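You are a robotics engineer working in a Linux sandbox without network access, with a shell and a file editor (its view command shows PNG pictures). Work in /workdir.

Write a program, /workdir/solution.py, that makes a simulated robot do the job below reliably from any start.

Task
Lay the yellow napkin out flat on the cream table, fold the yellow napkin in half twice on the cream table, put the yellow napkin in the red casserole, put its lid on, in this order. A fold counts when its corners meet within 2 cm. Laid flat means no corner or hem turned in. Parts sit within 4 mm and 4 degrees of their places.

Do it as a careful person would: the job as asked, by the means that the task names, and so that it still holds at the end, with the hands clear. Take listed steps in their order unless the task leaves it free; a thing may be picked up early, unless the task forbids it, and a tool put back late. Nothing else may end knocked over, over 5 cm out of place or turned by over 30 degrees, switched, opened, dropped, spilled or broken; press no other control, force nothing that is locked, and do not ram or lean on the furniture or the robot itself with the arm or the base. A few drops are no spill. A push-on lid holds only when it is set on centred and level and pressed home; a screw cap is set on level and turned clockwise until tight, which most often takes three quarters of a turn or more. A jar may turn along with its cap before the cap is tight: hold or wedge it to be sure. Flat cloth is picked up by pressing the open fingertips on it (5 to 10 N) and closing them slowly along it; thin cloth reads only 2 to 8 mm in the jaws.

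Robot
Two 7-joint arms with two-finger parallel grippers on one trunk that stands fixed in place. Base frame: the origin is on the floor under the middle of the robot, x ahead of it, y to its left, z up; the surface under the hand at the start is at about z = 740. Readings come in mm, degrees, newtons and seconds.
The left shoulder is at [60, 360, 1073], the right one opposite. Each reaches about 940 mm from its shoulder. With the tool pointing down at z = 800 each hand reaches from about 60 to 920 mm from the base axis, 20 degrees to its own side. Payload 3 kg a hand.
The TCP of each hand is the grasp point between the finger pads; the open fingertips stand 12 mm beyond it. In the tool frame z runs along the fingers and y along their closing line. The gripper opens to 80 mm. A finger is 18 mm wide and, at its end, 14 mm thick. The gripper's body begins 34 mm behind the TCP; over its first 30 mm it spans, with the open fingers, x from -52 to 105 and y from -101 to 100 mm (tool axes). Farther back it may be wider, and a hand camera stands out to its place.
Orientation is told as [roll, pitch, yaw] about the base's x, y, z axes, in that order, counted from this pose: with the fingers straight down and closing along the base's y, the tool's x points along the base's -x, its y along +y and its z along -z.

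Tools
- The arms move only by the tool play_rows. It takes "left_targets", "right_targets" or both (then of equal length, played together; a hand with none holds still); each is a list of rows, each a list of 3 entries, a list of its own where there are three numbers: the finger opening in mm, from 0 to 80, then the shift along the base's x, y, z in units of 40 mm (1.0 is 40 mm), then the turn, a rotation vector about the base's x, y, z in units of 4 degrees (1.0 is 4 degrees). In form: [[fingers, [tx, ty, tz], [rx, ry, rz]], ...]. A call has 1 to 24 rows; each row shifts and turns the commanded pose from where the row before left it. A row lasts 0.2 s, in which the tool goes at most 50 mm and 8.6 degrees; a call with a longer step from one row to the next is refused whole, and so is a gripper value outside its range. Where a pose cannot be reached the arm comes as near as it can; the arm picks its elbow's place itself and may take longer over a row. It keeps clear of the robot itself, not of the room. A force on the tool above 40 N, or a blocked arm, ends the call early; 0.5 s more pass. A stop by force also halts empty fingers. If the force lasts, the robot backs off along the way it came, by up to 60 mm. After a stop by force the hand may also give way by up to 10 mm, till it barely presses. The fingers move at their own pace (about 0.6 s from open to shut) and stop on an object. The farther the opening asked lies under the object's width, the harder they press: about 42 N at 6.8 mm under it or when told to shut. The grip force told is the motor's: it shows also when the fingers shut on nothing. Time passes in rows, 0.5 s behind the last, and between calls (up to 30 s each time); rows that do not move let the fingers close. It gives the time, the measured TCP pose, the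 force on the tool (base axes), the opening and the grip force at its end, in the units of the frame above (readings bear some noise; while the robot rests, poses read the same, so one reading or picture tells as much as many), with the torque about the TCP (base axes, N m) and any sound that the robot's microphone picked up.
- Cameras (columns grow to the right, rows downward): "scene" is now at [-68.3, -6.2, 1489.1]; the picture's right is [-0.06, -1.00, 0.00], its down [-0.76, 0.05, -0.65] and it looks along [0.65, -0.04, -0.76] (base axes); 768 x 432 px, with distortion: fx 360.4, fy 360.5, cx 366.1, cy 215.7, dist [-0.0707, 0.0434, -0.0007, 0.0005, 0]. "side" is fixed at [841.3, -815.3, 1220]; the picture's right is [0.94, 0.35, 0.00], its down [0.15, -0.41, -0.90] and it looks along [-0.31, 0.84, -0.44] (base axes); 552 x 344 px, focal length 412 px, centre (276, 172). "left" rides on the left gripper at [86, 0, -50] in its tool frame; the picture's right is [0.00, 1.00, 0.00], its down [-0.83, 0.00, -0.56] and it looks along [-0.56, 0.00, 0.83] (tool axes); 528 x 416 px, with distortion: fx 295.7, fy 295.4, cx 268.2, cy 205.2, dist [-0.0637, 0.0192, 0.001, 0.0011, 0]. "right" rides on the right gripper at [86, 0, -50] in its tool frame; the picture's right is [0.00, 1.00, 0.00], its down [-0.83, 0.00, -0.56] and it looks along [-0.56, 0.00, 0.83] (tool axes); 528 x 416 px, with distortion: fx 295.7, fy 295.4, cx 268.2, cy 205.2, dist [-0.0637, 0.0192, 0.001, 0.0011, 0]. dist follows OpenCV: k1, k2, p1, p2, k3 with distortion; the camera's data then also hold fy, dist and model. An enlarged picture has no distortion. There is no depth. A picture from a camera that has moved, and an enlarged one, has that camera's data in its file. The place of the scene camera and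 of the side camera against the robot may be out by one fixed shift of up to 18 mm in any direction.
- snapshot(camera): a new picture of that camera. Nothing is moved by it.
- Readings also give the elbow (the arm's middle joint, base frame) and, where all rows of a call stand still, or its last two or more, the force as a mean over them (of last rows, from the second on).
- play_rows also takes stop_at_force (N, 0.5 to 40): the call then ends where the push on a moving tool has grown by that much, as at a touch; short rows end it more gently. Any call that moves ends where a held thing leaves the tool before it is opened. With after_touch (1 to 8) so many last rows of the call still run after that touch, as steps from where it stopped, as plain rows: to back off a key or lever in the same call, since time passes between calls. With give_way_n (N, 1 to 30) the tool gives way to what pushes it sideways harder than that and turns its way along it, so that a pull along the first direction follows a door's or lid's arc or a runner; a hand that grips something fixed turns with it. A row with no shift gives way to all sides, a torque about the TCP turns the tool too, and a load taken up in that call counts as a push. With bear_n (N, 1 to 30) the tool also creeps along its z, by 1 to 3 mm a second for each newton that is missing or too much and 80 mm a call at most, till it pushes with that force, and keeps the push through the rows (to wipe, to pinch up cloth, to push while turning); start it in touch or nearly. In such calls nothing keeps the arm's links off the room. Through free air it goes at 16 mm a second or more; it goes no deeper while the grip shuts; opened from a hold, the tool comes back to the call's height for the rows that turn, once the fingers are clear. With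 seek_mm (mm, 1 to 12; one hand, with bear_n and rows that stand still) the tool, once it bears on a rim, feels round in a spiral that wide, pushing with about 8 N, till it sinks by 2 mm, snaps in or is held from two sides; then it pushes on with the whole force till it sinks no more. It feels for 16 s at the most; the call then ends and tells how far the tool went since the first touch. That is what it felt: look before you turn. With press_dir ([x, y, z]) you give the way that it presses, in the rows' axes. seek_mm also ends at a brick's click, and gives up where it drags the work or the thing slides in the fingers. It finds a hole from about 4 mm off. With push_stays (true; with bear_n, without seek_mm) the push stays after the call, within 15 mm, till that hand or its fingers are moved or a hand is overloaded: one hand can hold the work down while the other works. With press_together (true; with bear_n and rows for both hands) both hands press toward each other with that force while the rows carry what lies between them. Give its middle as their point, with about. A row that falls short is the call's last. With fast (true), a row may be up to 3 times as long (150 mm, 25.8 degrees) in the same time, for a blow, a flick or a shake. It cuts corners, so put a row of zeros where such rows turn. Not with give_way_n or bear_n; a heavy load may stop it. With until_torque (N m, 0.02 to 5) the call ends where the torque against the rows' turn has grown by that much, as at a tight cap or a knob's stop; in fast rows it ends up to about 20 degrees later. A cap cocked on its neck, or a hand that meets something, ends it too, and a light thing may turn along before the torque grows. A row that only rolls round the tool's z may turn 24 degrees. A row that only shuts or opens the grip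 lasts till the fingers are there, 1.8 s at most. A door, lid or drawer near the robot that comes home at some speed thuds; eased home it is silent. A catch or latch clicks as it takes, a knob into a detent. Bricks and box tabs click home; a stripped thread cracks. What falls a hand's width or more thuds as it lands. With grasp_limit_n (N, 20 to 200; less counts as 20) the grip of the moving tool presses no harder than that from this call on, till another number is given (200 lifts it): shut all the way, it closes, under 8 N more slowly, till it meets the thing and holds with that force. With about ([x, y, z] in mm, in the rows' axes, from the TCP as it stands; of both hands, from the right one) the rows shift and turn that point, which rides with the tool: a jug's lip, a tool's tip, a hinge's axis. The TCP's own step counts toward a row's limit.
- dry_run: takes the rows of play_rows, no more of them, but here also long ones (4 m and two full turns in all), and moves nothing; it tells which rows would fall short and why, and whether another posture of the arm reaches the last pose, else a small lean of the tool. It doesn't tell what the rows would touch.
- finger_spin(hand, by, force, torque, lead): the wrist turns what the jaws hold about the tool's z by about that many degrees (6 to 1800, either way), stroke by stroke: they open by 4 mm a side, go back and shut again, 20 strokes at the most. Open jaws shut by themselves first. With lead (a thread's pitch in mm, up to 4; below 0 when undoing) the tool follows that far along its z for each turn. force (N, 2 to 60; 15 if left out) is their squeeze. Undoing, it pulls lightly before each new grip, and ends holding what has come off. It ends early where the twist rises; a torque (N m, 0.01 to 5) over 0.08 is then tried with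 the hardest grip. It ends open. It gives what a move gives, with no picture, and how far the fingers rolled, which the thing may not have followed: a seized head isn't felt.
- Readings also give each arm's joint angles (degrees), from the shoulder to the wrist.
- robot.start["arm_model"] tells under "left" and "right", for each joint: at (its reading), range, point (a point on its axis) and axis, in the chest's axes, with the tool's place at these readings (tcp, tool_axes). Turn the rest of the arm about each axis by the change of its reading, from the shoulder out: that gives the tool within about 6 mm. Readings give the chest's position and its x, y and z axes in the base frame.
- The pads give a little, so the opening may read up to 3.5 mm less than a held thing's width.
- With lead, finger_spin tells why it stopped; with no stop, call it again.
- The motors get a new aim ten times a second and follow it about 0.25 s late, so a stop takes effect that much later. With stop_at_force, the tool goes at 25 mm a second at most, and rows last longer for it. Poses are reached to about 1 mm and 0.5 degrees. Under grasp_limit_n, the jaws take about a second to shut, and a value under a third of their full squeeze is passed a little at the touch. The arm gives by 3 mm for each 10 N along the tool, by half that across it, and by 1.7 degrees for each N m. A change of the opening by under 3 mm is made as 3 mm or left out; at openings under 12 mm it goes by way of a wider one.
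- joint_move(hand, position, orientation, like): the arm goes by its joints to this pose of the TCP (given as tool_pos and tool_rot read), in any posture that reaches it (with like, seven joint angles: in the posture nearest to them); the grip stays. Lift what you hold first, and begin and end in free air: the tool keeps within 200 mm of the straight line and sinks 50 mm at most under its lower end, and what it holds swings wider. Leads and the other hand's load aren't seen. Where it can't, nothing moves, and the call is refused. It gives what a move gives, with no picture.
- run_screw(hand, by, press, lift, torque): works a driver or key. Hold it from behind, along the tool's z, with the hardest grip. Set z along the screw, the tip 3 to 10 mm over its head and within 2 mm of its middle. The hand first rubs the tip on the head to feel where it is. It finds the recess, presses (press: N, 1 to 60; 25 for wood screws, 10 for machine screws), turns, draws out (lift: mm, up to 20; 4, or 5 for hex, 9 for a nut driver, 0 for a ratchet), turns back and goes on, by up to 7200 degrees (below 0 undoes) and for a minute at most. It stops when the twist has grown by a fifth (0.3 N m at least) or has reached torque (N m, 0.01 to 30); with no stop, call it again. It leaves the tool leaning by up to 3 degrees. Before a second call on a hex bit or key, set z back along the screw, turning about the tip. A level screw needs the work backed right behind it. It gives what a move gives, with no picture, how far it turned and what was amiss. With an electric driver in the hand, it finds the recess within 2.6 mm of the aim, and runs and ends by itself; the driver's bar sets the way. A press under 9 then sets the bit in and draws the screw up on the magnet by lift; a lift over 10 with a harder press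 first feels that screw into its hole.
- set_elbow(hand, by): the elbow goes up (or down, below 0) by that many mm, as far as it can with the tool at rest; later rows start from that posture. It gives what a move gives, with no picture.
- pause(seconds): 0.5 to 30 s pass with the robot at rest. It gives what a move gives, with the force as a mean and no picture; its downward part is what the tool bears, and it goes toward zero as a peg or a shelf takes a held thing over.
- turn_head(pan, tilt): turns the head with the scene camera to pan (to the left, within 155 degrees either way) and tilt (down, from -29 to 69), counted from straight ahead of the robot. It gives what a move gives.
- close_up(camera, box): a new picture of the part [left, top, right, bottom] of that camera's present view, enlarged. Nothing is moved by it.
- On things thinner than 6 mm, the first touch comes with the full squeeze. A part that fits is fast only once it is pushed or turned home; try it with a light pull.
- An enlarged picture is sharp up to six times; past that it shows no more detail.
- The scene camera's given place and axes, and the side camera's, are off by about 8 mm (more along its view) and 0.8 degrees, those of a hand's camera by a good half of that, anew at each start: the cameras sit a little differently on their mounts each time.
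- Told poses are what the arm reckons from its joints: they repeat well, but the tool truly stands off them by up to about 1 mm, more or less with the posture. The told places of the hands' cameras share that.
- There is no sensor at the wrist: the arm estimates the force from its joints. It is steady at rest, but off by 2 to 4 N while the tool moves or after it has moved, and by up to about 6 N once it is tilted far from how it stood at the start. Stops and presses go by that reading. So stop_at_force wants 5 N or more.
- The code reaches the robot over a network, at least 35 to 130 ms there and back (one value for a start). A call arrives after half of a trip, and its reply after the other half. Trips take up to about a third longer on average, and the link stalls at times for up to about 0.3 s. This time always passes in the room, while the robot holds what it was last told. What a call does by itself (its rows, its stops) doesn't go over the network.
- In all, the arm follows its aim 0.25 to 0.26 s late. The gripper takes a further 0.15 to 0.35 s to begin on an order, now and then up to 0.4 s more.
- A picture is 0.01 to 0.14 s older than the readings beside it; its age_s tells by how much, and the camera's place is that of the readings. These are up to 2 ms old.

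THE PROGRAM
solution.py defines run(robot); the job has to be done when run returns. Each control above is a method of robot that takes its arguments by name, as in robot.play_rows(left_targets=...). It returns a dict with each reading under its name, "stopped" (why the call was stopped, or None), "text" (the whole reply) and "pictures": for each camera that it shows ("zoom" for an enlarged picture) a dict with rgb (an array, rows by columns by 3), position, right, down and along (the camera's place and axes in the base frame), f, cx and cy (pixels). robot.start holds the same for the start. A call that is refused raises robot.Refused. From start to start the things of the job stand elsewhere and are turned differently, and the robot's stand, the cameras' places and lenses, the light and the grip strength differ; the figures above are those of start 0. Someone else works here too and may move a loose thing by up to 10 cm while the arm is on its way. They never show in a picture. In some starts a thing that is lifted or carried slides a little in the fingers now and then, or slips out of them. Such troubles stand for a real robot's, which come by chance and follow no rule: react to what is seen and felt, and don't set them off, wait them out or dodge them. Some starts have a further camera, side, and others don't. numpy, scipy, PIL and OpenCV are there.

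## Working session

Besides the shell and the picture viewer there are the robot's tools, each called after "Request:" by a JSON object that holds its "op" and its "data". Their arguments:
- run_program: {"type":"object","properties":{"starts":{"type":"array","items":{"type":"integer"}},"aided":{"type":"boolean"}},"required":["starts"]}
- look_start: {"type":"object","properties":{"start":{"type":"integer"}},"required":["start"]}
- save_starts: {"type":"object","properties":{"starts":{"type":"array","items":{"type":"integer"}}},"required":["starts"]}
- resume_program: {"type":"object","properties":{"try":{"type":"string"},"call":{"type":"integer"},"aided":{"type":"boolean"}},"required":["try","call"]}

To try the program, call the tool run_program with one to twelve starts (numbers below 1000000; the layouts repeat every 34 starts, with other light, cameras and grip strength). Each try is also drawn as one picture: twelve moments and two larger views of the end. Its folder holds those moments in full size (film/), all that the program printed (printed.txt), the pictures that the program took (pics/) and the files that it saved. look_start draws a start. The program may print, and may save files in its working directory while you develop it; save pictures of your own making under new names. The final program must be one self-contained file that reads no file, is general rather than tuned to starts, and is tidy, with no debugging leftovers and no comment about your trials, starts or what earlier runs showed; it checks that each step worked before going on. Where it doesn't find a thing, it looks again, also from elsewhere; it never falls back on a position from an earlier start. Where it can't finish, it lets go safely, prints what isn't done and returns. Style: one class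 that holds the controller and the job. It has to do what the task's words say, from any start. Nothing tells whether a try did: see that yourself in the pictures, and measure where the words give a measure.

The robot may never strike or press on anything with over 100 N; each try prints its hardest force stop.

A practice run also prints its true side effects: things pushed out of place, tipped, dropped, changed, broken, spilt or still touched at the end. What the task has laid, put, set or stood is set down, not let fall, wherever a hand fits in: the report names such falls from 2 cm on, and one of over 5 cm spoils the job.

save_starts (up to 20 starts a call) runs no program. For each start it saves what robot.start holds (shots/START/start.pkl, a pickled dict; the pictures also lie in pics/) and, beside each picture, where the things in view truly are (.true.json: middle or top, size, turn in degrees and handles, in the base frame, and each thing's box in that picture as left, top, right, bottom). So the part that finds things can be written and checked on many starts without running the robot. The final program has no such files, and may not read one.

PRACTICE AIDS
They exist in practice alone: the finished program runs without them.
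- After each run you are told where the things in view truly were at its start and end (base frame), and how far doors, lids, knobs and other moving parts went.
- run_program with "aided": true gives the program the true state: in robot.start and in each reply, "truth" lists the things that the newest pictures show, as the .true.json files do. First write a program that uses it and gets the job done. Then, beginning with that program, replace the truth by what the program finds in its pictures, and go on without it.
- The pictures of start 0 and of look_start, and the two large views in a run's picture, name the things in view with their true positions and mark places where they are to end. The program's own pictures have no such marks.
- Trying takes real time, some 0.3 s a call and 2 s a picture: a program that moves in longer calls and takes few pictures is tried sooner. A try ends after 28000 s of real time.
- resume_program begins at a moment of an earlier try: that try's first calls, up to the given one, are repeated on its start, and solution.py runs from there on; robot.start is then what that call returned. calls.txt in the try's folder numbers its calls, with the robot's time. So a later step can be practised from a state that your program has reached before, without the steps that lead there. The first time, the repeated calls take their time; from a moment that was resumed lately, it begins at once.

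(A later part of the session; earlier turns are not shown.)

```bash
cd /workdir; ls; wc -l src/*; cat tools/build.sh; cat src/a_head.py
```

```text
exp
pics
runs
shots
solution.py
src
start0
tools
view
  426 src/a_head.py
  682 src/b_job.py
   76 src/dev.py
 1184 total
#!/bin/bash
cd /workdir
if [ "$1" = final ]; then cat src/a_head.py src/b_job.py > solution.py; else (cat src/a_head.py src/b_job.py src/dev.py; echo "$1") > solution.py; fi
python3 -c "import ast;ast.parse(open('solution.py').read())"
"""Lay the napkin flat, fold it twice, put it in the casserole and put the lid on."""
import re
from contextlib import suppress
from itertools import combinations

import cv2
import numpy as np
from scipy.ndimage import binary_fill_holes, gaussian_filter1d, maximum_filter1d
from scipy.optimize import least_squares
from scipy.spatial.transform import Rotation

# The things, in mm.
TABLE_Z = 740.0
TABLE_NOSE = 5.0
CLOTH_Z = TABLE_Z + 2
NAPKIN = 290.0
FIRST_STRIPE = 27.0
REAL = 0.56
POT_FLOOR_Z = TABLE_Z + 8
RIM_Z = TABLE_Z + 70
RIM_HALF = 108.0
LID_HALF = 111.0
LID_PLATE = 15.0
LID_GRIP = 17.0
LID_SINK = 9.0
KNOB = 38.0

# The robot, in mm.
HANDS = ("left", "right")
OTHER = {"left": "right", "right": "left"}
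SIDE = {"left": 1, "right": -1}
SHOULDER = {"left": np.array([60.0, 360.0, 1073.0]), "right": np.array([60.0, -360.0, 1073.0])}
PARK = {"left": np.array([430.0, 590.0, 1060.0]), "right": np.array([430.0, -480.0, 1060.0])}
PARK_POSTURE = {"left": (12, -18, 18, 139, 7, 60, 28), "right": (-2, -28, -15, 148, -8, 60, -11)}
HOOK_POSTURE = {"left": (-23, 2, -10, 81, 0, 97, -33), "right": (23, 2, 10, 81, 0, 97, 33)}
CAMERA_OFFSET = np.array([-86.0, 0.0, 50.0])
CLEAR_VIEW_LEAN = 26.0
FINGERTIP = 12.0
UP = np.array([0.0, 0.0, 1.0])

# The second fold is made at this y, from an end that hangs this far over the table's edge.
FOLDING_LANE = 680.0
OVERHANG = 35.0


# ---------------------------------------------------------------- geometry

def at(point, z):
    return np.array([point[0], point[1], z], float)


def sided(hand, x, y, z):
    """The point with its y counted toward the hand's own side."""
    return np.array([x, y * SIDE[hand], z], float)


def heading(degrees):
    return np.array([np.cos(np.radians(degrees)), np.sin(np.radians(degrees)), 0.0])


def bearing(vector):
    return float(np.degrees(np.arctan2(vector[1], vector[0])))


def span(a, b):
    """Distance between two points as seen from above."""
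    return float(np.hypot(a[0] - b[0], a[1] - b[1]))


def wrap(degrees, period=360.0, middle=0.0):
    return (degrees - middle + period / 2) % period - period / 2 + middle


def turned(yaw=0.0, tilt=0.0):
    """Fingers down and turned by yaw; a positive tilt then leans the wrist forward."""
    return Rotation.from_euler("zy", [yaw, tilt], degrees=True)


def lean_and_yaw(rotation):
    """Splits the rotation into a yaw, in degrees, and the lean that follows it."""
    lean = Rotation.from_rotvec(np.cross(UP, rotation.apply(UP)))
    return lean, bearing((lean.inv() * rotation).apply(heading(0)))


def fingers(rotation):
    return rotation.apply(-UP)


def stretch(hand, point, rotation):
    """Distance from the shoulder to the wrist joint, at most 720 mm."""
    axis = fingers(rotation)
    arm = SHOULDER[hand] - (np.asarray(point, float) - 207 * axis)
    along = arm @ axis
    return float(np.hypot(np.linalg.norm(arm - along * axis) - 88, along))


def within_reach(hand, point, rotation):
    """The rotation, with the wrist leaned toward the shoulder as far as the reach calls for."""
    axis = heading(bearing(np.asarray(point, float) - SHOULDER[hand]) - 90)
    for lean in range(46):
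        leaned = Rotation.from_rotvec(lean * axis, degrees=True) * rotation
        if stretch(hand, point, leaned) < 700:
            break
    return leaned


def level_tips(hand, point, yaw):
    """Fingers down at that yaw and leaned about their closing line as far as the reach calls for,
    so that both tips touch the table alike; None if no such lean will do."""
    leaned = (turned(yaw) * turned(0, tilt) for tilt in sorted(range(-20, 21, 2), key=abs))
    return next((rotation for rotation in leaned if 310 < stretch(hand, point + 20 * UP, rotation) < 692), None)


# ---------------------------------------------------------------- pictures

def remounted(view, mount):
    """The view with its camera shifted (mm) and turned (degrees) in its own axes."""
    axes = np.array([view["right"], view["down"], view["along"]], float)
    turn = Rotation.from_rotvec(mount[3:], degrees=True).as_matrix()
    return dict(view, eye=np.array(view["position"], float) + mount[:3] @ axes, axes=turn.T @ axes)


def lens(view):
    matrix = np.array([[view["f"], 0, view["cx"]], [0, view.get("fy", view["f"]), view["cy"]], [0, 0, 1]], float)
    return matrix, np.array(view.get("dist", np.zeros(5)), float)


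def project(view, points):
    matrix, (k1, k2, p1, p2, k3) = lens(view)
    local = (np.asarray(points, float) - view["eye"]) @ view["axes"].T
    x, y = (np.clip(local[..., i] / np.maximum(local[..., 2], 1e-3), -3, 3) for i in (0, 1))
    r2 = x * x + y * y
    radial = 1 + r2 * (k1 + r2 * (k2 + r2 * k3))
    x, y = x * radial + 2 * p1 * x * y + p2 * (r2 + 2 * x * x), y * radial + p1 * (r2 + 2 * y * y) + 2 * p2 * x * y
    return np.stack([x, y, np.ones_like(x)], axis=-1) @ matrix[:2].T


def rays(view, pixels):
    flat = cv2.undistortPoints(np.asarray(pixels, float).reshape(-1, 1, 2), *lens(view))[:, 0]
    return np.c_[flat, np.ones(len(flat))] @ view["axes"]


def on_plane(view, pixels, z):
    """Where the pixels' rays meet the level plane at height z."""
    ray = rays(view, pixels)
    return view["eye"] + ray * (z - view["eye"][2]) / np.minimum(ray[:, 2:], -1e-3)


def sample(view, channel, points):
    """The channel's values at a grid of points in space; NaN outside the picture."""
    pixels = project(view, points).astype(np.float32)
    return cv2.remap(view[channel], pixels[..., 0], pixels[..., 1], cv2.INTER_LINEAR,
                     borderMode=cv2.BORDER_CONSTANT, borderValue=np.nan)


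def with_colours(picture):
    """The picture with its brightness and its shares of yellow and red, which shadows hardly change."""
    red, green, blue = cv2.split(cv2.GaussianBlur(picture["rgb"].astype(np.float32), (0, 0), 0.7))
    light = red + green + blue + 20
    return dict(picture, light=light, yellow=(green - blue) / light, red=(red - 2 * green + blue) / light)


def blobs(mask, least):
    """The mask's connected parts of at least that many pixels, the largest first."""
    count, labels, stats, _ = cv2.connectedComponentsWithStats(mask.astype(np.uint8))
    order = sorted(range(1, count), key=lambda i: -stats[i, cv2.CC_STAT_AREA])
    return [labels == i for i in order if stats[i, cv2.CC_STAT_AREA] >= least]


def border(mask):
    contours, _ = cv2.findContours(mask.astype(np.uint8), cv2.RETR_EXTERNAL, cv2.CHAIN_APPROX_NONE)
    return max(contours, key=len)[:, 0].astype(float)


def box_around(points):
    """Middle, the two side lengths and the first side's bearing of the smallest level box."""
    middle, sides, angle = cv2.minAreaRect(np.ascontiguousarray(points[:, :2], np.float32))
    return at(middle, points[:, 2].mean()), np.array(sides), angle


def level_grid(xs, ys, z):
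    return np.stack(np.broadcast_arrays(xs[:, None], ys[None, :], z), axis=-1)


def square_sides(middle, yaw, half, along, across):
    """Points along the four sides of a level square, each with a row of points across its side."""
    grid = [middle + along[:, None, None] * heading(yaw + 90 * k + 90)
            + (half + across)[None, :, None] * heading(yaw + 90 * k) for k in range(4)]
    return np.concatenate(grid)


def off_square(points, middle, yaw, half):
    """How far outside the level square's nearest side each point lies."""
    local = (points - middle) @ np.array([heading(yaw), heading(yaw + 90)]).T
    return np.abs(local).max(axis=-1) - half


# ---------------------------------------------------------------- casserole, lid and table

def seek_square(view, z, hollow):
    """Middle and yaw of a red square at height z, a rim if hollow and else a plate; None if there is none."""
    grid = level_grid(np.arange(100, 1150, 4.0), np.arange(-900, 1300, 4.0), z)
    red = np.clip(np.nan_to_num(sample(view, "red", grid)) / 0.25, 0, 1)
    window = level_grid(*[np.arange(-192, 193, 4.0)] * 2, 0)
    best = (0.3 if hollow else 0.55, None)
    for yaw in range(-42, 48, 6):
        out = off_square(window, np.zeros(3), yaw, RIM_HALF)
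        plus, minus = (abs(out) < 5, out < -15) if hollow else ((out > -40) & (out < -4), (out > 10) & (out < 25))
        score = cv2.filter2D(red, -1, plus / plus.sum() - minus / minus.sum(), borderType=cv2.BORDER_CONSTANT)
        if score.max() > best[0]:
            best = (score.max(), (grid.reshape(-1, 3)[score.argmax()], float(yaw)))
    return best[1]


def seek_rim(view):
    return seek_square(view, RIM_Z, hollow=True)


def rim_pixels(view, middle, yaw, reach):
    """Pixels on the middle line of the casserole's narrow red rim, sought near the given square."""
    across = np.arange(-reach, reach + 0.1, 0.5)
    grid = square_sides(middle, yaw, RIM_HALF, np.arange(-84.0, 85.0, 3.0), across)
    profile = np.nan_to_num(sample(view, "red", grid), nan=1.0)
    peak = profile.max(axis=1, keepdims=True)
    band = np.maximum(profile - 0.5 * peak, 0)
    good = (peak[:, 0] > 0.12) & (band[:, [0, -1]].max(axis=1) == 0) & ((band > 0).sum(axis=1) < 18)
    if good.sum() < 60:
        return None
    weight = band[good] / band[good].sum(axis=1, keepdims=True)
    return project(view, (grid[good] * weight[..., None]).sum(axis=1))


def fit_rim(sightings, middle, yaw, free_mount):
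    """The rim's middle and yaw that fit the (view, pixels) pairs, the camera's mount and the misfit."""
    def misfit(guess):
        mount = guess[3:] if free_mount else None
        errors = [off_square(on_plane(remounted(view, mount) if free_mount else view, pixels, RIM_Z),
                             at(guess, RIM_Z), guess[2], RIM_HALF) for view, pixels in sightings]
        return np.concatenate(errors + [guess[3:6] / 4.0, guess[6:] / 0.4])

    start = np.r_[middle[:2], yaw, np.zeros(6 if free_mount else 0)]
    fit = least_squares(misfit, least_squares(misfit, start).x, loss="soft_l1", f_scale=0.5)
    return at(fit.x, RIM_Z), fit.x[2], fit.x[3:], float(np.percentile(np.abs(fit.fun), 80))


def find_rim(view):
    """The rim's middle, its yaw and its pixels; None if the view does not show it clearly."""
    square, pixels = seek_rim(view), None
    for reach in (16, 11):
        pixels = square and rim_pixels(view, *square, reach)
        square = None if pixels is None else fit_rim([(view, pixels)], *square, free_mount=False)[:2]
    return square and (*square, pixels)


def lid_edge_pixels(view, middle, turn, reach):
    """Pixels on the lid's outline, sought near the square with that middle and rotation."""
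    across = np.arange(-reach, reach + 0.1, 0.5)
    flat = square_sides(np.zeros(3), 0, LID_HALF, np.arange(-88.0, 89.0, 3.0), across)
    grid = middle + flat @ turn.as_matrix().T
    profile = sample(view, "red", grid)
    inner, outer = profile[:, :6].mean(axis=1), profile[:, -6:].mean(axis=1)
    good = np.nan_to_num(inner - outer) > 0.08
    good &= np.nan_to_num(outer, nan=1.0) < 0.06
    if good.sum() < 70:
        return None
    share = (profile[good] > ((inner + outer)[good] / 2)[:, None]).mean(axis=1)
    return project(view, grid[good, 0] + (grid[good, -1] - grid[good, 0]) * share[:, None])


def fit_lid(view, middle, yaw):
    """The middle of the lid's plate and its rotation, or None where the outline does not fit."""
    def pose(guess):
        return guess[:3], Rotation.from_rotvec(np.r_[guess[4:], 0], degrees=True) * turned(guess[3])

    def misfit(guess, ray):
        place, turn = pose(guess)
        normal = turn.apply(UP)
        hits = view["eye"] + ray * ((place - view["eye"]) @ normal / (ray @ normal))[:, None]
        return np.r_[off_square(turn.inv().apply(hits - place), np.zeros(3), 0, LID_HALF), guess[4:] / 3]

    guess = np.r_[middle, yaw, 0, 0]
    for reach in (30, 14, 7):
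        pixels = lid_edge_pixels(view, *pose(guess), reach)
        if pixels is None:
            return None
        fit = least_squares(misfit, guess, args=(rays(view, pixels),), loss="soft_l1", f_scale=0.7)
        guess = fit.x
    return pose(guess) if np.percentile(np.abs(fit.fun), 70) < 1.5 else None


def table_edge(view, y):
    """The x of the table's near edge around that y: the strongest long step from dark to bright."""
    xs = np.arange(100, 600, 0.5)
    light = sample(view, "light", level_grid(xs, np.arange(y - 160, y + 160, 4.0), TABLE_Z))
    step = np.median(np.nan_to_num(gaussian_filter1d(light, 3, axis=0, order=1)), axis=1)
    return float(xs[step.argmax()]) + TABLE_NOSE if step.max() > 0.012 * np.nanpercentile(light, 90) else None


# ---------------------------------------------------------------- the napkin

def napkin_mask(view, zoom=1):
    """The largest yellow patch, with its stripes and sheen filled in; None if there is none."""
    yellow = cv2.resize(view["yellow"], None, fx=zoom, fy=zoom, interpolation=cv2.INTER_LINEAR)
    mask = yellow > np.clip(np.median(yellow[yellow < 0.17]) + 0.085, 0.15, 0.19)
    mask = cv2.morphologyEx(mask.astype(np.uint8), cv2.MORPH_CLOSE, np.ones((2 * zoom + 1,) * 2))
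    for part in blobs(mask, 150 * zoom ** 2):
        if np.percentile(yellow[part], 80) > 0.2:
            return binary_fill_holes(part)
    return None


def napkin_outline(view, z=CLOTH_Z):
    """The napkin's outline, anticlockwise in steps of 1 mm, and whether the picture shows all of it."""
    mask = napkin_mask(view, 2)
    if mask is None:
        return None, False
    pixels = border(mask)
    whole = pixels.min() > 2 and (pixels.max(axis=0) < np.array(mask.shape[::-1]) - 3).all()
    points = gaussian_filter1d(on_plane(view, (pixels - 0.5) / 2, z), 1.5, axis=0, mode="wrap")
    if cv2.contourArea(points[:, :2].astype(np.float32), oriented=True) < 0:
        points = points[::-1]
    closed = np.r_[points, points[:1]]
    run = np.r_[0, np.cumsum(np.linalg.norm(np.diff(closed, axis=0), axis=1))]
    return np.stack([np.interp(np.arange(run[-1]), run, column) for column in closed.T], axis=1), bool(whole)


def area(outline):
    return cv2.contourArea(outline[:, :2].astype(np.float32))


def line_through(points):
    """A point on the best line through the points, and its direction from the first toward the last."""
    middle = points.mean(axis=0)
    direction = np.linalg.svd(points - middle, full_matrices=False)[2][0]
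    return middle, direction * np.sign(direction @ (points[-1] - points[0]))


def outline_corners(view, outline):
    """The outline's corners. The edge "onward" runs on anticlockwise and "back" runs back. "real" is
    high at one of the napkin's own corners lying flat, and low where a fold or a tuck makes the corner."""
    count = len(outline)
    ahead, behind = np.roll(outline, -25, axis=0) - outline, outline - np.roll(outline, 25, axis=0)
    bend = np.degrees(np.arctan2(np.cross(behind, ahead)[:, 2], (behind * ahead).sum(axis=1)))
    offsets = np.arange(5.0, 58.0)
    stripe = np.exp(-0.5 * ((offsets[4:-4] - FIRST_STRIPE) / 4) ** 2)
    pattern = (stripe[:, None] + stripe[None, :]).astype(np.float32)
    corners = []
    for i in np.flatnonzero((bend > 45) & (bend == maximum_filter1d(bend, 41, mode="wrap"))):
        (first, onward), (second, back) = (line_through(outline[(i + way * np.arange(8, 48)) % count])
                                           for way in (1, -1))
        opening = np.degrees(np.arccos(onward @ back))
        if not 25 < opening < 150:
            continue
        point = first + onward * np.cross(second - first, back)[2] / np.cross(onward, back)[2]
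        patch = sample(view, "red", point + offsets[:, None, None] * onward + offsets[None, :, None] * back)
        match = cv2.matchTemplate(np.nan_to_num(patch), pattern, cv2.TM_CCOEFF_NORMED).max()
        blunt = np.linalg.norm(outline - point, axis=1).min()
        real = match - max(0, abs(opening - 90) - 12) / 40 - max(0, blunt - 4) / 15
        corners.append({"point": point, "onward": onward, "back": back, "real": float(real)})
    return corners


def flat_corners(view, outline):
    """The four corners, anticlockwise from the near right one, if the napkin lies flat; else None."""
    corners = [corner for corner in outline_corners(view, outline) if corner["real"] > REAL]
    if len(corners) != 4 or area(outline) < 0.93 * NAPKIN ** 2:
        return None
    points = np.array([corner["point"] for corner in corners])
    points = np.roll(points, -np.argmin(points[:, 0] + points[:, 1]), axis=0)
    sides = np.linalg.norm(points - np.roll(points, 1, axis=0), axis=1)
    skew = span(points[0], points[2]) - span(points[1], points[3])
    return points if np.abs(sides - NAPKIN - 4).max() < 16 and abs(skew) < 30 else None


def box_corners(outline, yaw):
    """The corners of a roughly rectangular outline whose first side runs along about that yaw,
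    anticlockwise, from the lines along its four sides; and the bearing of the first side."""
    middle, _, angle = box_around(outline)
    yaw = wrap(angle, 90, yaw)
    starts = [int(np.argmax((outline - middle) @ heading(yaw - 135 + 90 * k))) for k in range(4)]
    corners = []
    for i in starts:
        (first, onward), (second, back) = (line_through(outline[(i + way * np.arange(12, 70)) % len(outline)])
                                           for way in (1, -1))
        crossing = np.cross(onward, back)[2]
        point = first + onward * np.cross(second - first, back)[2] / crossing if crossing > 0.7 else outline[i]
        corners.append(point)
    return np.array(corners), yaw


def folded_to(outline, corners, sides):
    """Whether the outline fills the box with these corners, and the box's sides stay in the (least, most) ranges.
    A fold that misses its edge makes a side longer."""
    lengths = np.linalg.norm(corners - np.roll(corners, -1, axis=0), axis=1)
    return abs(area(outline) / area(corners) - 1) < 0.08 and all(a < n < b for n, (a, b) in zip(lengths, sides))


def lowest_ray(view):
    """The ray to the lowest point of the hanging napkin; None if it is not in the picture."""
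    mask = napkin_mask(view)
    if mask is None:
        return None
    pixels = border(mask)
    ray = rays(view, pixels)
    ray /= np.linalg.norm(ray, axis=1, keepdims=True)
    lowest = np.argmin(ray[:, 2])
    inside = pixels[lowest].min() > 2 and (pixels[lowest] < np.array(mask.shape[::-1]) - 3).all()
    return ray[lowest] if inside else None


def meeting_point(eyes, directions):
    """The point nearest to all the rays, and how far it is from the farthest."""
    across = [np.eye(3) - np.outer(direction, direction) for direction in directions]
    point = np.linalg.solve(sum(across), sum(a @ eye for a, eye in zip(across, eyes)))
    return point, max(np.linalg.norm(a @ (point - eye)) for a, eye in zip(across, eyes))


def hanging_tip(views, hook):
    """The lowest point under the hook on which all views or, as a tip seen edge-on is lost, two agree."""
    sightings = [(view["eye"], ray) for view in views if (ray := lowest_ray(view)) is not None]
    for count, tolerance in ((3, 2.5), (2, 4.0)):
        meetings = [meeting_point(*zip(*chosen)) for chosen in combinations(sightings, count)]
        tips = [tip for tip, miss in meetings if miss < tolerance and span(tip, hook) < 150 and tip[2] < hook[2] - 130]
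        if tips:
            return min(tips, key=lambda tip: tip[2])
    return None
```

```bash
cd /workdir; sed -n 1,420p src/b_job.py
```

```text
# ---------------------------------------------------------------- the job

class NapkinJob:
    """Drives the two arms through the job. A step that does not work raises RuntimeError."""

    def __init__(self, robot):
        self.robot = robot
        self.troubles = (RuntimeError, robot.Refused)
        self.reading = robot.start
        self.opening = {hand: 80.0 for hand in HANDS}
        self.mount = {camera: np.zeros(6) for camera in HANDS + ("scene",)}
        self.pot = None
        self.pot_yaw = 0.0
        self.head_error = None
        self.edge = None
        self.line = None
        self.napkin = None
        self.lid = None

    # ------------------------------------------------------------ moving

    def position(self, hand):
        return np.array(self.reading[hand + "_tool_pos"], float)

    def rotation(self, hand):
        return Rotation.from_euler("xyz", self.reading[hand + "_tool_rot"], degrees=True)

    def gap(self, hand):
        return self.reading[hand + "_finger_gap"]

    def holds_cloth(self, hand):
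        return self.opening[hand] == 0 and self.gap(hand) > 1.2

    def play(self, poses, **options):
        """Takes each hand through its (point, rotation, opening) poses, one a row; False if it ends
        at a touch that was asked for. It goes on where cloth only shifted in the fingers."""
        while len(next(iter(poses.values()))):
            targets = {}
            for hand, ahead in poses.items():
                behind = [(self.position(hand), self.rotation(hand), None)] + ahead[:23]
                targets[hand + "_targets"] = [
                    [opening, ((point - last) / 40).tolist(), ((rotation * was.inv()).as_rotvec(degrees=True) / 4).tolist()]
                    for (last, was, _), (point, rotation, opening) in zip(behind, ahead)]
            held = [hand for hand in poses if self.holds_cloth(hand)]
            self.reading = self.robot.play_rows(**targets, **options)
            stop, done = self.reading["stopped"], 24
            if stop and "left the tool" in stop and held and all(map(self.holds_cloth, held)):
                done = int(re.search(r"row (\d+)", stop)[1])
            elif stop and "stop_at_force" in options:
                return False
            elif stop or "short by" in self.reading["text"]:
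                raise RuntimeError(stop or "a pose was out of reach")
            poses = {hand: ahead[done:] for hand, ahead in poses.items()}
        return True

    def move(self, ways, step=38.0, turn=7.0, **options):
        """Takes the hands along their ways together. A waypoint is (point, rotation, opening),
        where None or a missing entry keeps what is."""
        poses = {hand: [] for hand in ways}
        last = {hand: (self.position(hand), self.rotation(hand)) for hand in ways}
        wanted = {hand: self.rotation(hand) for hand in ways}
        for waypoints in zip(*ways.values()):
            legs = {}
            for hand, waypoint in zip(ways, waypoints):
                point, rotation, opening = (tuple(waypoint) + (None, None))[:3]
                point = last[hand][0] if point is None else np.array(point, float)
                wanted[hand] = wanted[hand] if rotation is None else rotation
                rotation = within_reach(hand, point, wanted[hand])
                self.opening[hand] = self.opening[hand] if opening is None else float(opening)
                legs[hand] = *last[hand], point - last[hand][0], (rotation * last[hand][1].inv()).as_rotvec()
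                last[hand] = point, rotation
            count = max(1, *(int(np.ceil(max(np.linalg.norm(shift) / step, np.degrees(np.linalg.norm(spin)) / turn)))
                             for _, _, shift, spin in legs.values()))
            for hand, (point, rotation, shift, spin) in legs.items():
                poses[hand] += [(point + share * shift, Rotation.from_rotvec(share * spin) * rotation, self.opening[hand])
                                for share in np.arange(1, count + 1) / count]
        return self.play(poses, **options)

    def go(self, hand, *waypoints, **options):
        return self.move({hand: waypoints}, **options)

    def carry(self, stations, step=25.0):
        """Moves both hands through stations, each a waypoint for either hand."""
        self.move({hand: [station[hand] for station in stations] for hand in HANDS}, step=step)

    def grip(self, hands, openings, **options):
        """Takes the fingers through the openings while the hands stand still."""
        self.opening.update({hand: float(openings[-1]) for hand in hands})
        self.play({hand: [(self.position(hand), self.rotation(hand), float(opening)) for opening in openings]
                   for hand in hands}, **options)

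    def wait(self, seconds):
        self.reading = self.robot.pause(seconds=seconds)

    def take_posture(self, hand, point, posture):
        """Brings the arm back to the given joint angles if it has drifted from them, fingers down at the point."""
        if np.abs(np.subtract(self.reading[hand + "_joint angles"], posture)).max() > 18:
            with suppress(self.robot.Refused):
                self.reading = self.robot.joint_move(hand=hand, position=list(point), orientation=[0, 0, 0],
                                                     like=list(posture))

    def park(self, *hands):
        """Raises the hands and takes them out of each other's way."""
        ways = {hand: [(at(self.position(hand), max(self.position(hand)[2], 900)),), (PARK[hand], turned(), 80)]
                for hand in hands if np.linalg.norm(self.position(hand) - PARK[hand]) > 5}
        if ways:
            with suppress(RuntimeError):
                self.move(ways)
        for hand in ways:
            self.take_posture(hand, PARK[hand].tolist(), PARK_POSTURE[hand])

    # ------------------------------------------------------------ looking

    def picture(self, camera):
        shot = self.robot.snapshot(camera=camera)["pictures"][camera]
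        return remounted(with_colours(shot), self.mount[camera])

    def glance(self, pan):
        """A picture from the head, turned that far to the left."""
        self.reading = self.robot.turn_head(pan=pan, tilt=50)
        return self.picture("scene")

    def look(self, hand, target, height, yaw=0.0):
        """A picture of the target from that high over it, as straight down as the arm reaches."""
        for tilt in np.arange(CLEAR_VIEW_LEAN, -30, -2):
            rotation = turned(yaw) * turned(0, tilt)
            eye = target + height * (UP - np.tan(np.radians(CLEAR_VIEW_LEAN - tilt)) * heading(yaw))
            point = eye - rotation.apply(CAMERA_OFFSET)
            if stretch(hand, point, rotation) < 680:
                break
        here = self.position(hand)
        self.go(hand, (at(here, max(here[2], min(point[2], 880))),), (point, rotation, 80))
        return self.picture(hand)

    def search(self, name, find):
        """Looks for a thing with the head's camera and then with the hands' until find(view) gives it."""
        self.park(*HANDS)
        for pan in (0, 35, -35):
            found = find(self.glance(pan))
            if found is not None:
                return found
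        for hand, places in (("left", (700, 350, 50)), ("right", (-400, -100))):
            for y in places:
                for x in (420, 720):
                    found = find(self.look(hand, np.array([x, y, TABLE_Z]), 450))
                    if found is not None:
                        self.park(hand)
                        return found
            self.park(hand)
        raise RuntimeError(f"the {name} is nowhere to be seen")

    def sight_rim(self, hand, shift, height, yaw):
        """Looks at the casserole from above, notes its place and gives the view and the rim's pixels."""
        for _ in range(3):
            view = self.look(hand, self.pot + shift, height, yaw)
            if rim := find_rim(view):
                self.pot, self.pot_yaw, pixels = rim
                return view, pixels
            self.pot, self.pot_yaw = self.search("casserole", seek_rim)
        raise RuntimeError("the casserole's rim is not clear to see")

    def calibrate(self, hand):
        """Finds how the hand's camera sits on its mount, from four views of the casserole's rim."""
        for _ in range(3):
            sightings = [self.sight_rim(hand, np.array([0, y, 0]), height, yaw)
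                         for y, height, yaw in ((60, 320, -55), (-60, 270, -55), (-60, 320, 55), (60, 270, 55))]
            middle, yaw, mount, misfit = fit_rim(sightings, self.pot, self.pot_yaw, free_mount=True)
            if misfit < 1.5:
                self.pot, self.pot_yaw, self.mount[hand] = middle, yaw, mount
                return
        raise RuntimeError("the views of the casserole do not agree")

    def survey(self):
        """Finds the casserole and the table's edge, and chooses the free place to work at."""
        self.pot, self.pot_yaw = self.search("casserole", seek_rim)
        self.calibrate("right")
        self.park("right")
        self.calibrate("left")
        self.head_error = self.pot - self.search("casserole", seek_rim)[0]
        self.line = max(275.0, self.pot[1] + 230)
        for x, y in ((370, 640), (330, 500), (450, 640)):
            self.edge = table_edge(self.look("left", np.array([x, y, TABLE_Z]), 330), y)
            if self.edge is not None:
                return
        raise RuntimeError("the table's edge is not to be seen")

    def find_napkin(self):
        def middle(view):
            outline, _ = napkin_outline(view)
            if outline is not None and area(outline) > 4000 and np.abs(outline[:, :2]).max() < 1300:
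                return box_around(outline)[0]
            return None

        self.napkin = self.search("napkin", middle)

    def see_napkin(self, height):
        """The view and the outline of the whole napkin, seen from straight above it."""
        for _ in range(4):
            hand, other = HANDS if self.napkin[1] > self.pot[1] else HANDS[::-1]
            self.park(other)
            view = self.look(hand, self.napkin, height)
            outline, whole = napkin_outline(view)
            if outline is None:
                self.find_napkin()
                continue
            aimed, self.napkin = self.napkin, box_around(outline)[0]
            if whole and span(aimed, self.napkin) < 0.2 * height:
                return view, outline
            height = min(height + (0 if whole else 40), 480)
        raise RuntimeError("the napkin is not in view")

    # ------------------------------------------------------------ handling cloth

    def pinch(self, spots, gap, force, feel=False):
        """Presses the open fingertips on the cloth and closes them; gives the hands that caught none.
        A spot is a point on the cloth and the hand's yaw. With feel, the cloth may lie in a heap."""
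        def station(height):
            return {hand: [(point + height * UP, level_tips(hand, point, yaw) or turned(yaw), gap)]
                    for hand, (point, yaw) in spots.items()}

        over = max(self.position(hand)[2] - point[2] for hand, (point, _) in spots.items())
        self.move(station(np.clip(over, 40, 110)))
        self.move(station(50 if feel else 27))
        self.move(station(15), **({"step": 5, "stop_at_force": 12} if feel else {}))
        self.grip(spots, [gap] * 3, bear_n=force)
        with suppress(RuntimeError):
            self.grip(spots, list(range(gap - 6, 11, -6)) + [0, 0], bear_n=force)
            self.move({hand: [(self.position(hand) + 14 * UP,)] for hand in spots}, step=15)
        return [hand for hand in spots if not self.holds_cloth(hand)]

    def pinch_up(self, hand, point, yaw, gap, feel=False):
        """Pinches the cloth at the point with one hand, a little wider and harder after a miss."""
        for attempt in range(3):
            if not self.pinch({hand: (point, yaw)}, gap + 5 * attempt, 7 + attempt, feel):
                return True
            self.go(hand, (self.position(hand) + 25 * UP, None, gap))
        return False

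    def pull_taut(self, most, force, slack):
        """Draws the left hand away until the cloth between the hands is taut; gives their distance."""
        away = heading(bearing(self.position("left") - self.position("right")))
        self.go("left", (self.position("left") + away * most,), step=5, stop_at_force=force)
        self.go("left", (self.position("left") - away * slack,))
        self.check_holding(*HANDS)
        return span(self.position("left"), self.position("right"))

    def check_holding(self, *hands):
        for hand in hands:
            if not self.holds_cloth(hand):
                raise RuntimeError(f"the {hand} hand does not hold the napkin")

    def slide(self, point, yaw, way, gap):
        """Slides the folded napkin over the table under the left hand's open fingertips."""
        self.go("left", (at(point, TABLE_Z + 110), turned(yaw), gap), (at(point, TABLE_Z + 30),),
                (at(point, TABLE_Z + 18),))
        self.grip(["left"], [gap] * 3, bear_n=5.5)
        for place, yaw in way:
            self.go("left", (at(place, self.position("left")[2]), turned(yaw)), step=20, turn=4, bear_n=5.5)
        self.go("left", (at(self.position("left"), TABLE_Z + 60),))

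    def take_overhang(self, y):
        """Lifts what hangs over the table's near edge on the left hand's lower finger and grips it."""
        rotation = turned(90, -75)
        axis = fingers(rotation)

        def lower_tip_at(x, z, opening=80):
            tip = np.array([self.edge + x, y, TABLE_Z + z])
            return tip - FINGERTIP * axis + np.cross(axis, heading(90)) * opening / 2, rotation, opening

        self.go("left", ([self.edge + 90, y, 900], turned(90), 80), lower_tip_at(-45, 40),
                lower_tip_at(-60, -50), lower_tip_at(-9, -50), step=30)
        self.go("left", lower_tip_at(-9, -20), lower_tip_at(-9, 2, 56), step=8)
        self.go("left", *[lower_tip_at(-9, 2, opening) for opening in [48, 40, 32, 24, 16, 0, 0, 0]], step=30)
        self.check_holding("left")

    def lay_down(self, hand):
        """Draws the hanging napkin on to the free table toward the robot and lets go of it there."""
        here, x = self.position(hand), self.edge + 90
        y, yaw = (FOLDING_LANE - 20, -90) if hand == "left" else (self.line, 0)
        self.go(hand, (at(here, max(here[2], 860)),), ([500, (here[1] + y) / 2, 1200], turned(yaw)),
                ([x + 250, y, 1150],), ([x + 240, y, 1060],), ([x + 150, y, 900],), ([x + 30, y, 785],),
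                ([x, y, TABLE_Z + 28],), step=30)
        self.go(hand, (None, None, 36), (None,), ([x - 15, y, TABLE_Z + 80],), step=15)
        self.napkin = np.array([x + 130, y, CLOTH_Z])

    def let_go(self):
        """Sets down whatever cloth the hands hold and takes them clear of the table."""
        for hand in HANDS:
            here, axis = self.position(hand), fingers(self.rotation(hand))
            on_table = here[0] > self.edge + 20 and here[2] < TABLE_Z + 45
            if on_table or not self.holds_cloth(hand) or self.holds_cloth(OTHER[hand]):
                with suppress(*self.troubles):
                    self.grip([hand], [max(40, self.opening[hand])] * 2)
                    self.go(hand, (here - 50 * axis,))
        self.park(*[hand for hand in HANDS if not self.holds_cloth(hand)])
        for hand in HANDS:
            if self.holds_cloth(hand):
                with suppress(*self.troubles):
                    self.lay_down(hand)
                self.park(hand)

    # ------------------------------------------------------------ laying the napkin flat

    def spots_to_pinch(self, view, outline):
        """(merit, point, yaw) of places to pinch: near the napkin's corners and, failing those, anywhere on it."""
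        def covered(points):
            return bool((sample(view, "yellow", np.array([points])) > 0.2).all())

        def fits(point, yaw):
            body = point + level_grid(np.linspace(-105, 52, 8), np.linspace(-101, 101, 9), 0) @ turned(yaw).as_matrix().T
            return point[0] > self.edge + 20 and off_square(body, self.pot, self.pot_yaw, RIM_HALF + 20).min() > 0

        on_table = [(2 * (corner["real"] > REAL) + corner["real"] / 4 + corner[along][1] / 20,
                     corner["point"] + 22 * corner[along] + 33 * corner[across], bearing(corner[along]))
                    for corner in outline_corners(view, outline)
                    for along, across in (("back", "onward"), ("onward", "back"))]
        middle = box_around(outline)[0]
        on_table += [(-2, point, yaw) for point in outline[::25] * 0.6 + middle * 0.4 for yaw in (0, 90)
                     if covered([point + 24 * way * heading(yaw + 90) for way in (-1, 1)])]
        spots = [spot for spot in on_table if fits(spot[1], spot[2]) and fits(spot[1], spot[2] + 180)]
        for yaw in self.pot_yaw + np.array([0, 90, 180, 270]):
            for along in range(-60, 61, 20):
                point = self.pot + RIM_HALF * heading(yaw) + along * heading(yaw + 90)
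                if covered([point + shift * heading(yaw + 90) for shift in (-32, 0, 32)]):
                    spots.append((-4, point, yaw))
        return spots + [(-6, at(self.pot, POT_FLOOR_Z + 2), self.pot_yaw + 45)] * covered([at(self.pot, POT_FLOOR_Z)])

    def pick_up(self):
        """Pinches up the napkin, by a corner if it shows one; gives the hand that holds it."""
        tried = []
        for _ in range(5):
            choices = [(merit + (hand == "right") - point[0] / 1000 - 2 * sum(span(point, old) < 25 for old in tried),
                        hand, point, wrap(yaw, 180, bearing(point - SHOULDER[hand])))
                       for merit, point, yaw in self.spots_to_pinch(*self.see_napkin(420))
                       for hand in HANDS if level_tips(hand, point, yaw) is not None]
            if not choices:
                raise RuntimeError("no hand can get at the napkin")
            _, hand, point, yaw = max(choices, key=lambda choice: choice[0])
            self.park(OTHER[hand])
            with suppress(*self.troubles):
                if self.pinch_up(hand, point, yaw, 48, feel=True):
                    return hand
            self.let_go()
            tried.append(point)
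        raise RuntimeError("the napkin could not be pinched up")

    def take_hanging_tip(self, holder, twist):
        """One hand lets the napkin hang and the other takes its lowest tip; gives the length between."""
        taker, here = OTHER[holder], self.position(holder)
        hook, level = sided(holder, 520, 60, 1310), turned(-90 * SIDE[taker]) * turned(0, -80)
        self.park(taker)
        self.move({holder: [(at(here, max(830, here[2])),), ([520, here[1] * 0.7, max(1150, here[2])],), (hook, turned())],
                   taker: [(None,), (sided(taker, 540, 420, 1050), turned(-90 * SIDE[taker]), 80),
                           (sided(taker, 600, 260, 990), level)]})
        self.take_posture(holder, hook.tolist(), HOOK_POSTURE[holder])
        for attempt in range(4):
            self.move({holder: [(None, turned(40 * SIDE[holder] * ((attempt + twist) % 3)))],
                       taker: [(sided(taker, 610, 170, 980), level, 80)]})
            self.wait(2)
            views = []
            for x in (610, 530, 450):
                self.go(taker, (sided(taker, x, 170, 980),))
                views.append(self.picture(taker))
            self.check_holding(holder)
            tip = hanging_tip(views, hook)
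            if tip is None:
                continue
            spot = tip + 22 * UP + 9 * fingers(level)
            self.go(taker, (spot - 80 * fingers(level),), (spot,), step=30)
            self.grip([taker], [0, 0])
            if self.holds_cloth(taker):
                return float(np.linalg.norm(tip - self.position(holder)))
            self.go(taker, (None, None, 80), (spot - 120 * fingers(level),))
        raise RuntimeError("the hanging napkin's tip could not be taken")

    def hand_over(self, holder, length):
        """Leaves the napkin to the hand that took its tip, so that it unfolds as it hangs anew."""
        taker = OTHER[holder]
        self.move({taker: [(sided(taker, 500, 60, 1170), turned(-90 * SIDE[taker]) * turned(0, -45))],
                   holder: [(sided(taker, 500, 60 - 0.85 * length, 1190), turned())]}, step=30)
        self.grip([holder], [50] * 3)
        self.move({taker: [(sided(taker, 500, 120, 1220), turned(-90 * SIDE[taker]))],
                   holder: [(self.position(holder) + sided(holder, 0, 80, 30),)]}, step=30)
        self.check_holding(taker)
        return taker

    def lay_triangle(self, holder, width):
        """Lays the napkin down from two opposite corners, so that a third one points away; gives that one."""
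        taker, x, y = OTHER[holder], self.edge + 80, self.line
        self.move({holder: [(sided(holder, 500, 90, 1220),)],
                   taker: [([500, self.position(taker)[1] + 150 * SIDE[taker], 1030],
                            turned(-90 * SIDE[taker]) * turned(0, -45))]}, step=35)
        way = [(x + 275, 1060), (x + 265, 1010), (x + 190, 940), (x + 50, 790), (x, TABLE_Z + 24)]
        aside = Rotation.from_euler("x", 16, degrees=True)
        self.move({"left": [([480, 40 + width / 2, 1100], turned(-90))] + [([a, y + width, z],) for a, z in way],
                   "right": [([480, 40 - width / 2, 1100], aside)] + [([a, y, z],) for a, z in way]}, step=35)
        self.check_holding("right")
        self.grip(["left"], [36, 36])
        self.napkin = np.array([x + 80, y + 190, CLOTH_Z])
        view = self.look("left", self.napkin, 380)
        outline, _ = napkin_outline(view)
        held = self.position("right")
        for corner in [] if outline is None else outline_corners(view, outline):
            hem = corner["point"] - held
            if corner["real"] > REAL and 205 < span(corner["point"], held) < 300 \
                    and hem[0] > 100 and hem @ corner["back"] < -200:
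                return corner
        return None

    def spread(self, corner):
        """Holds the napkin by one hem and, if it hangs as a whole sheet, lays it down so that the pinched
        corners hang over the table's edge. Else it is left to the right hand."""
        spot = corner["point"] + 22 * corner["back"] + 33 * corner["onward"]
        if not self.pinch_up("left", spot, wrap(bearing(corner["back"]), 360, -90), 48):
            return False
        y, far = self.line, max(540.0, self.edge + 260)
        self.move({"left": [(at(spot, 850),), ([450, y + 215, 1050], turned(-90))],
                   "right": [(self.position("right") + 90 * UP,), ([450, y, 1050], turned(45))]}, step=30)
```

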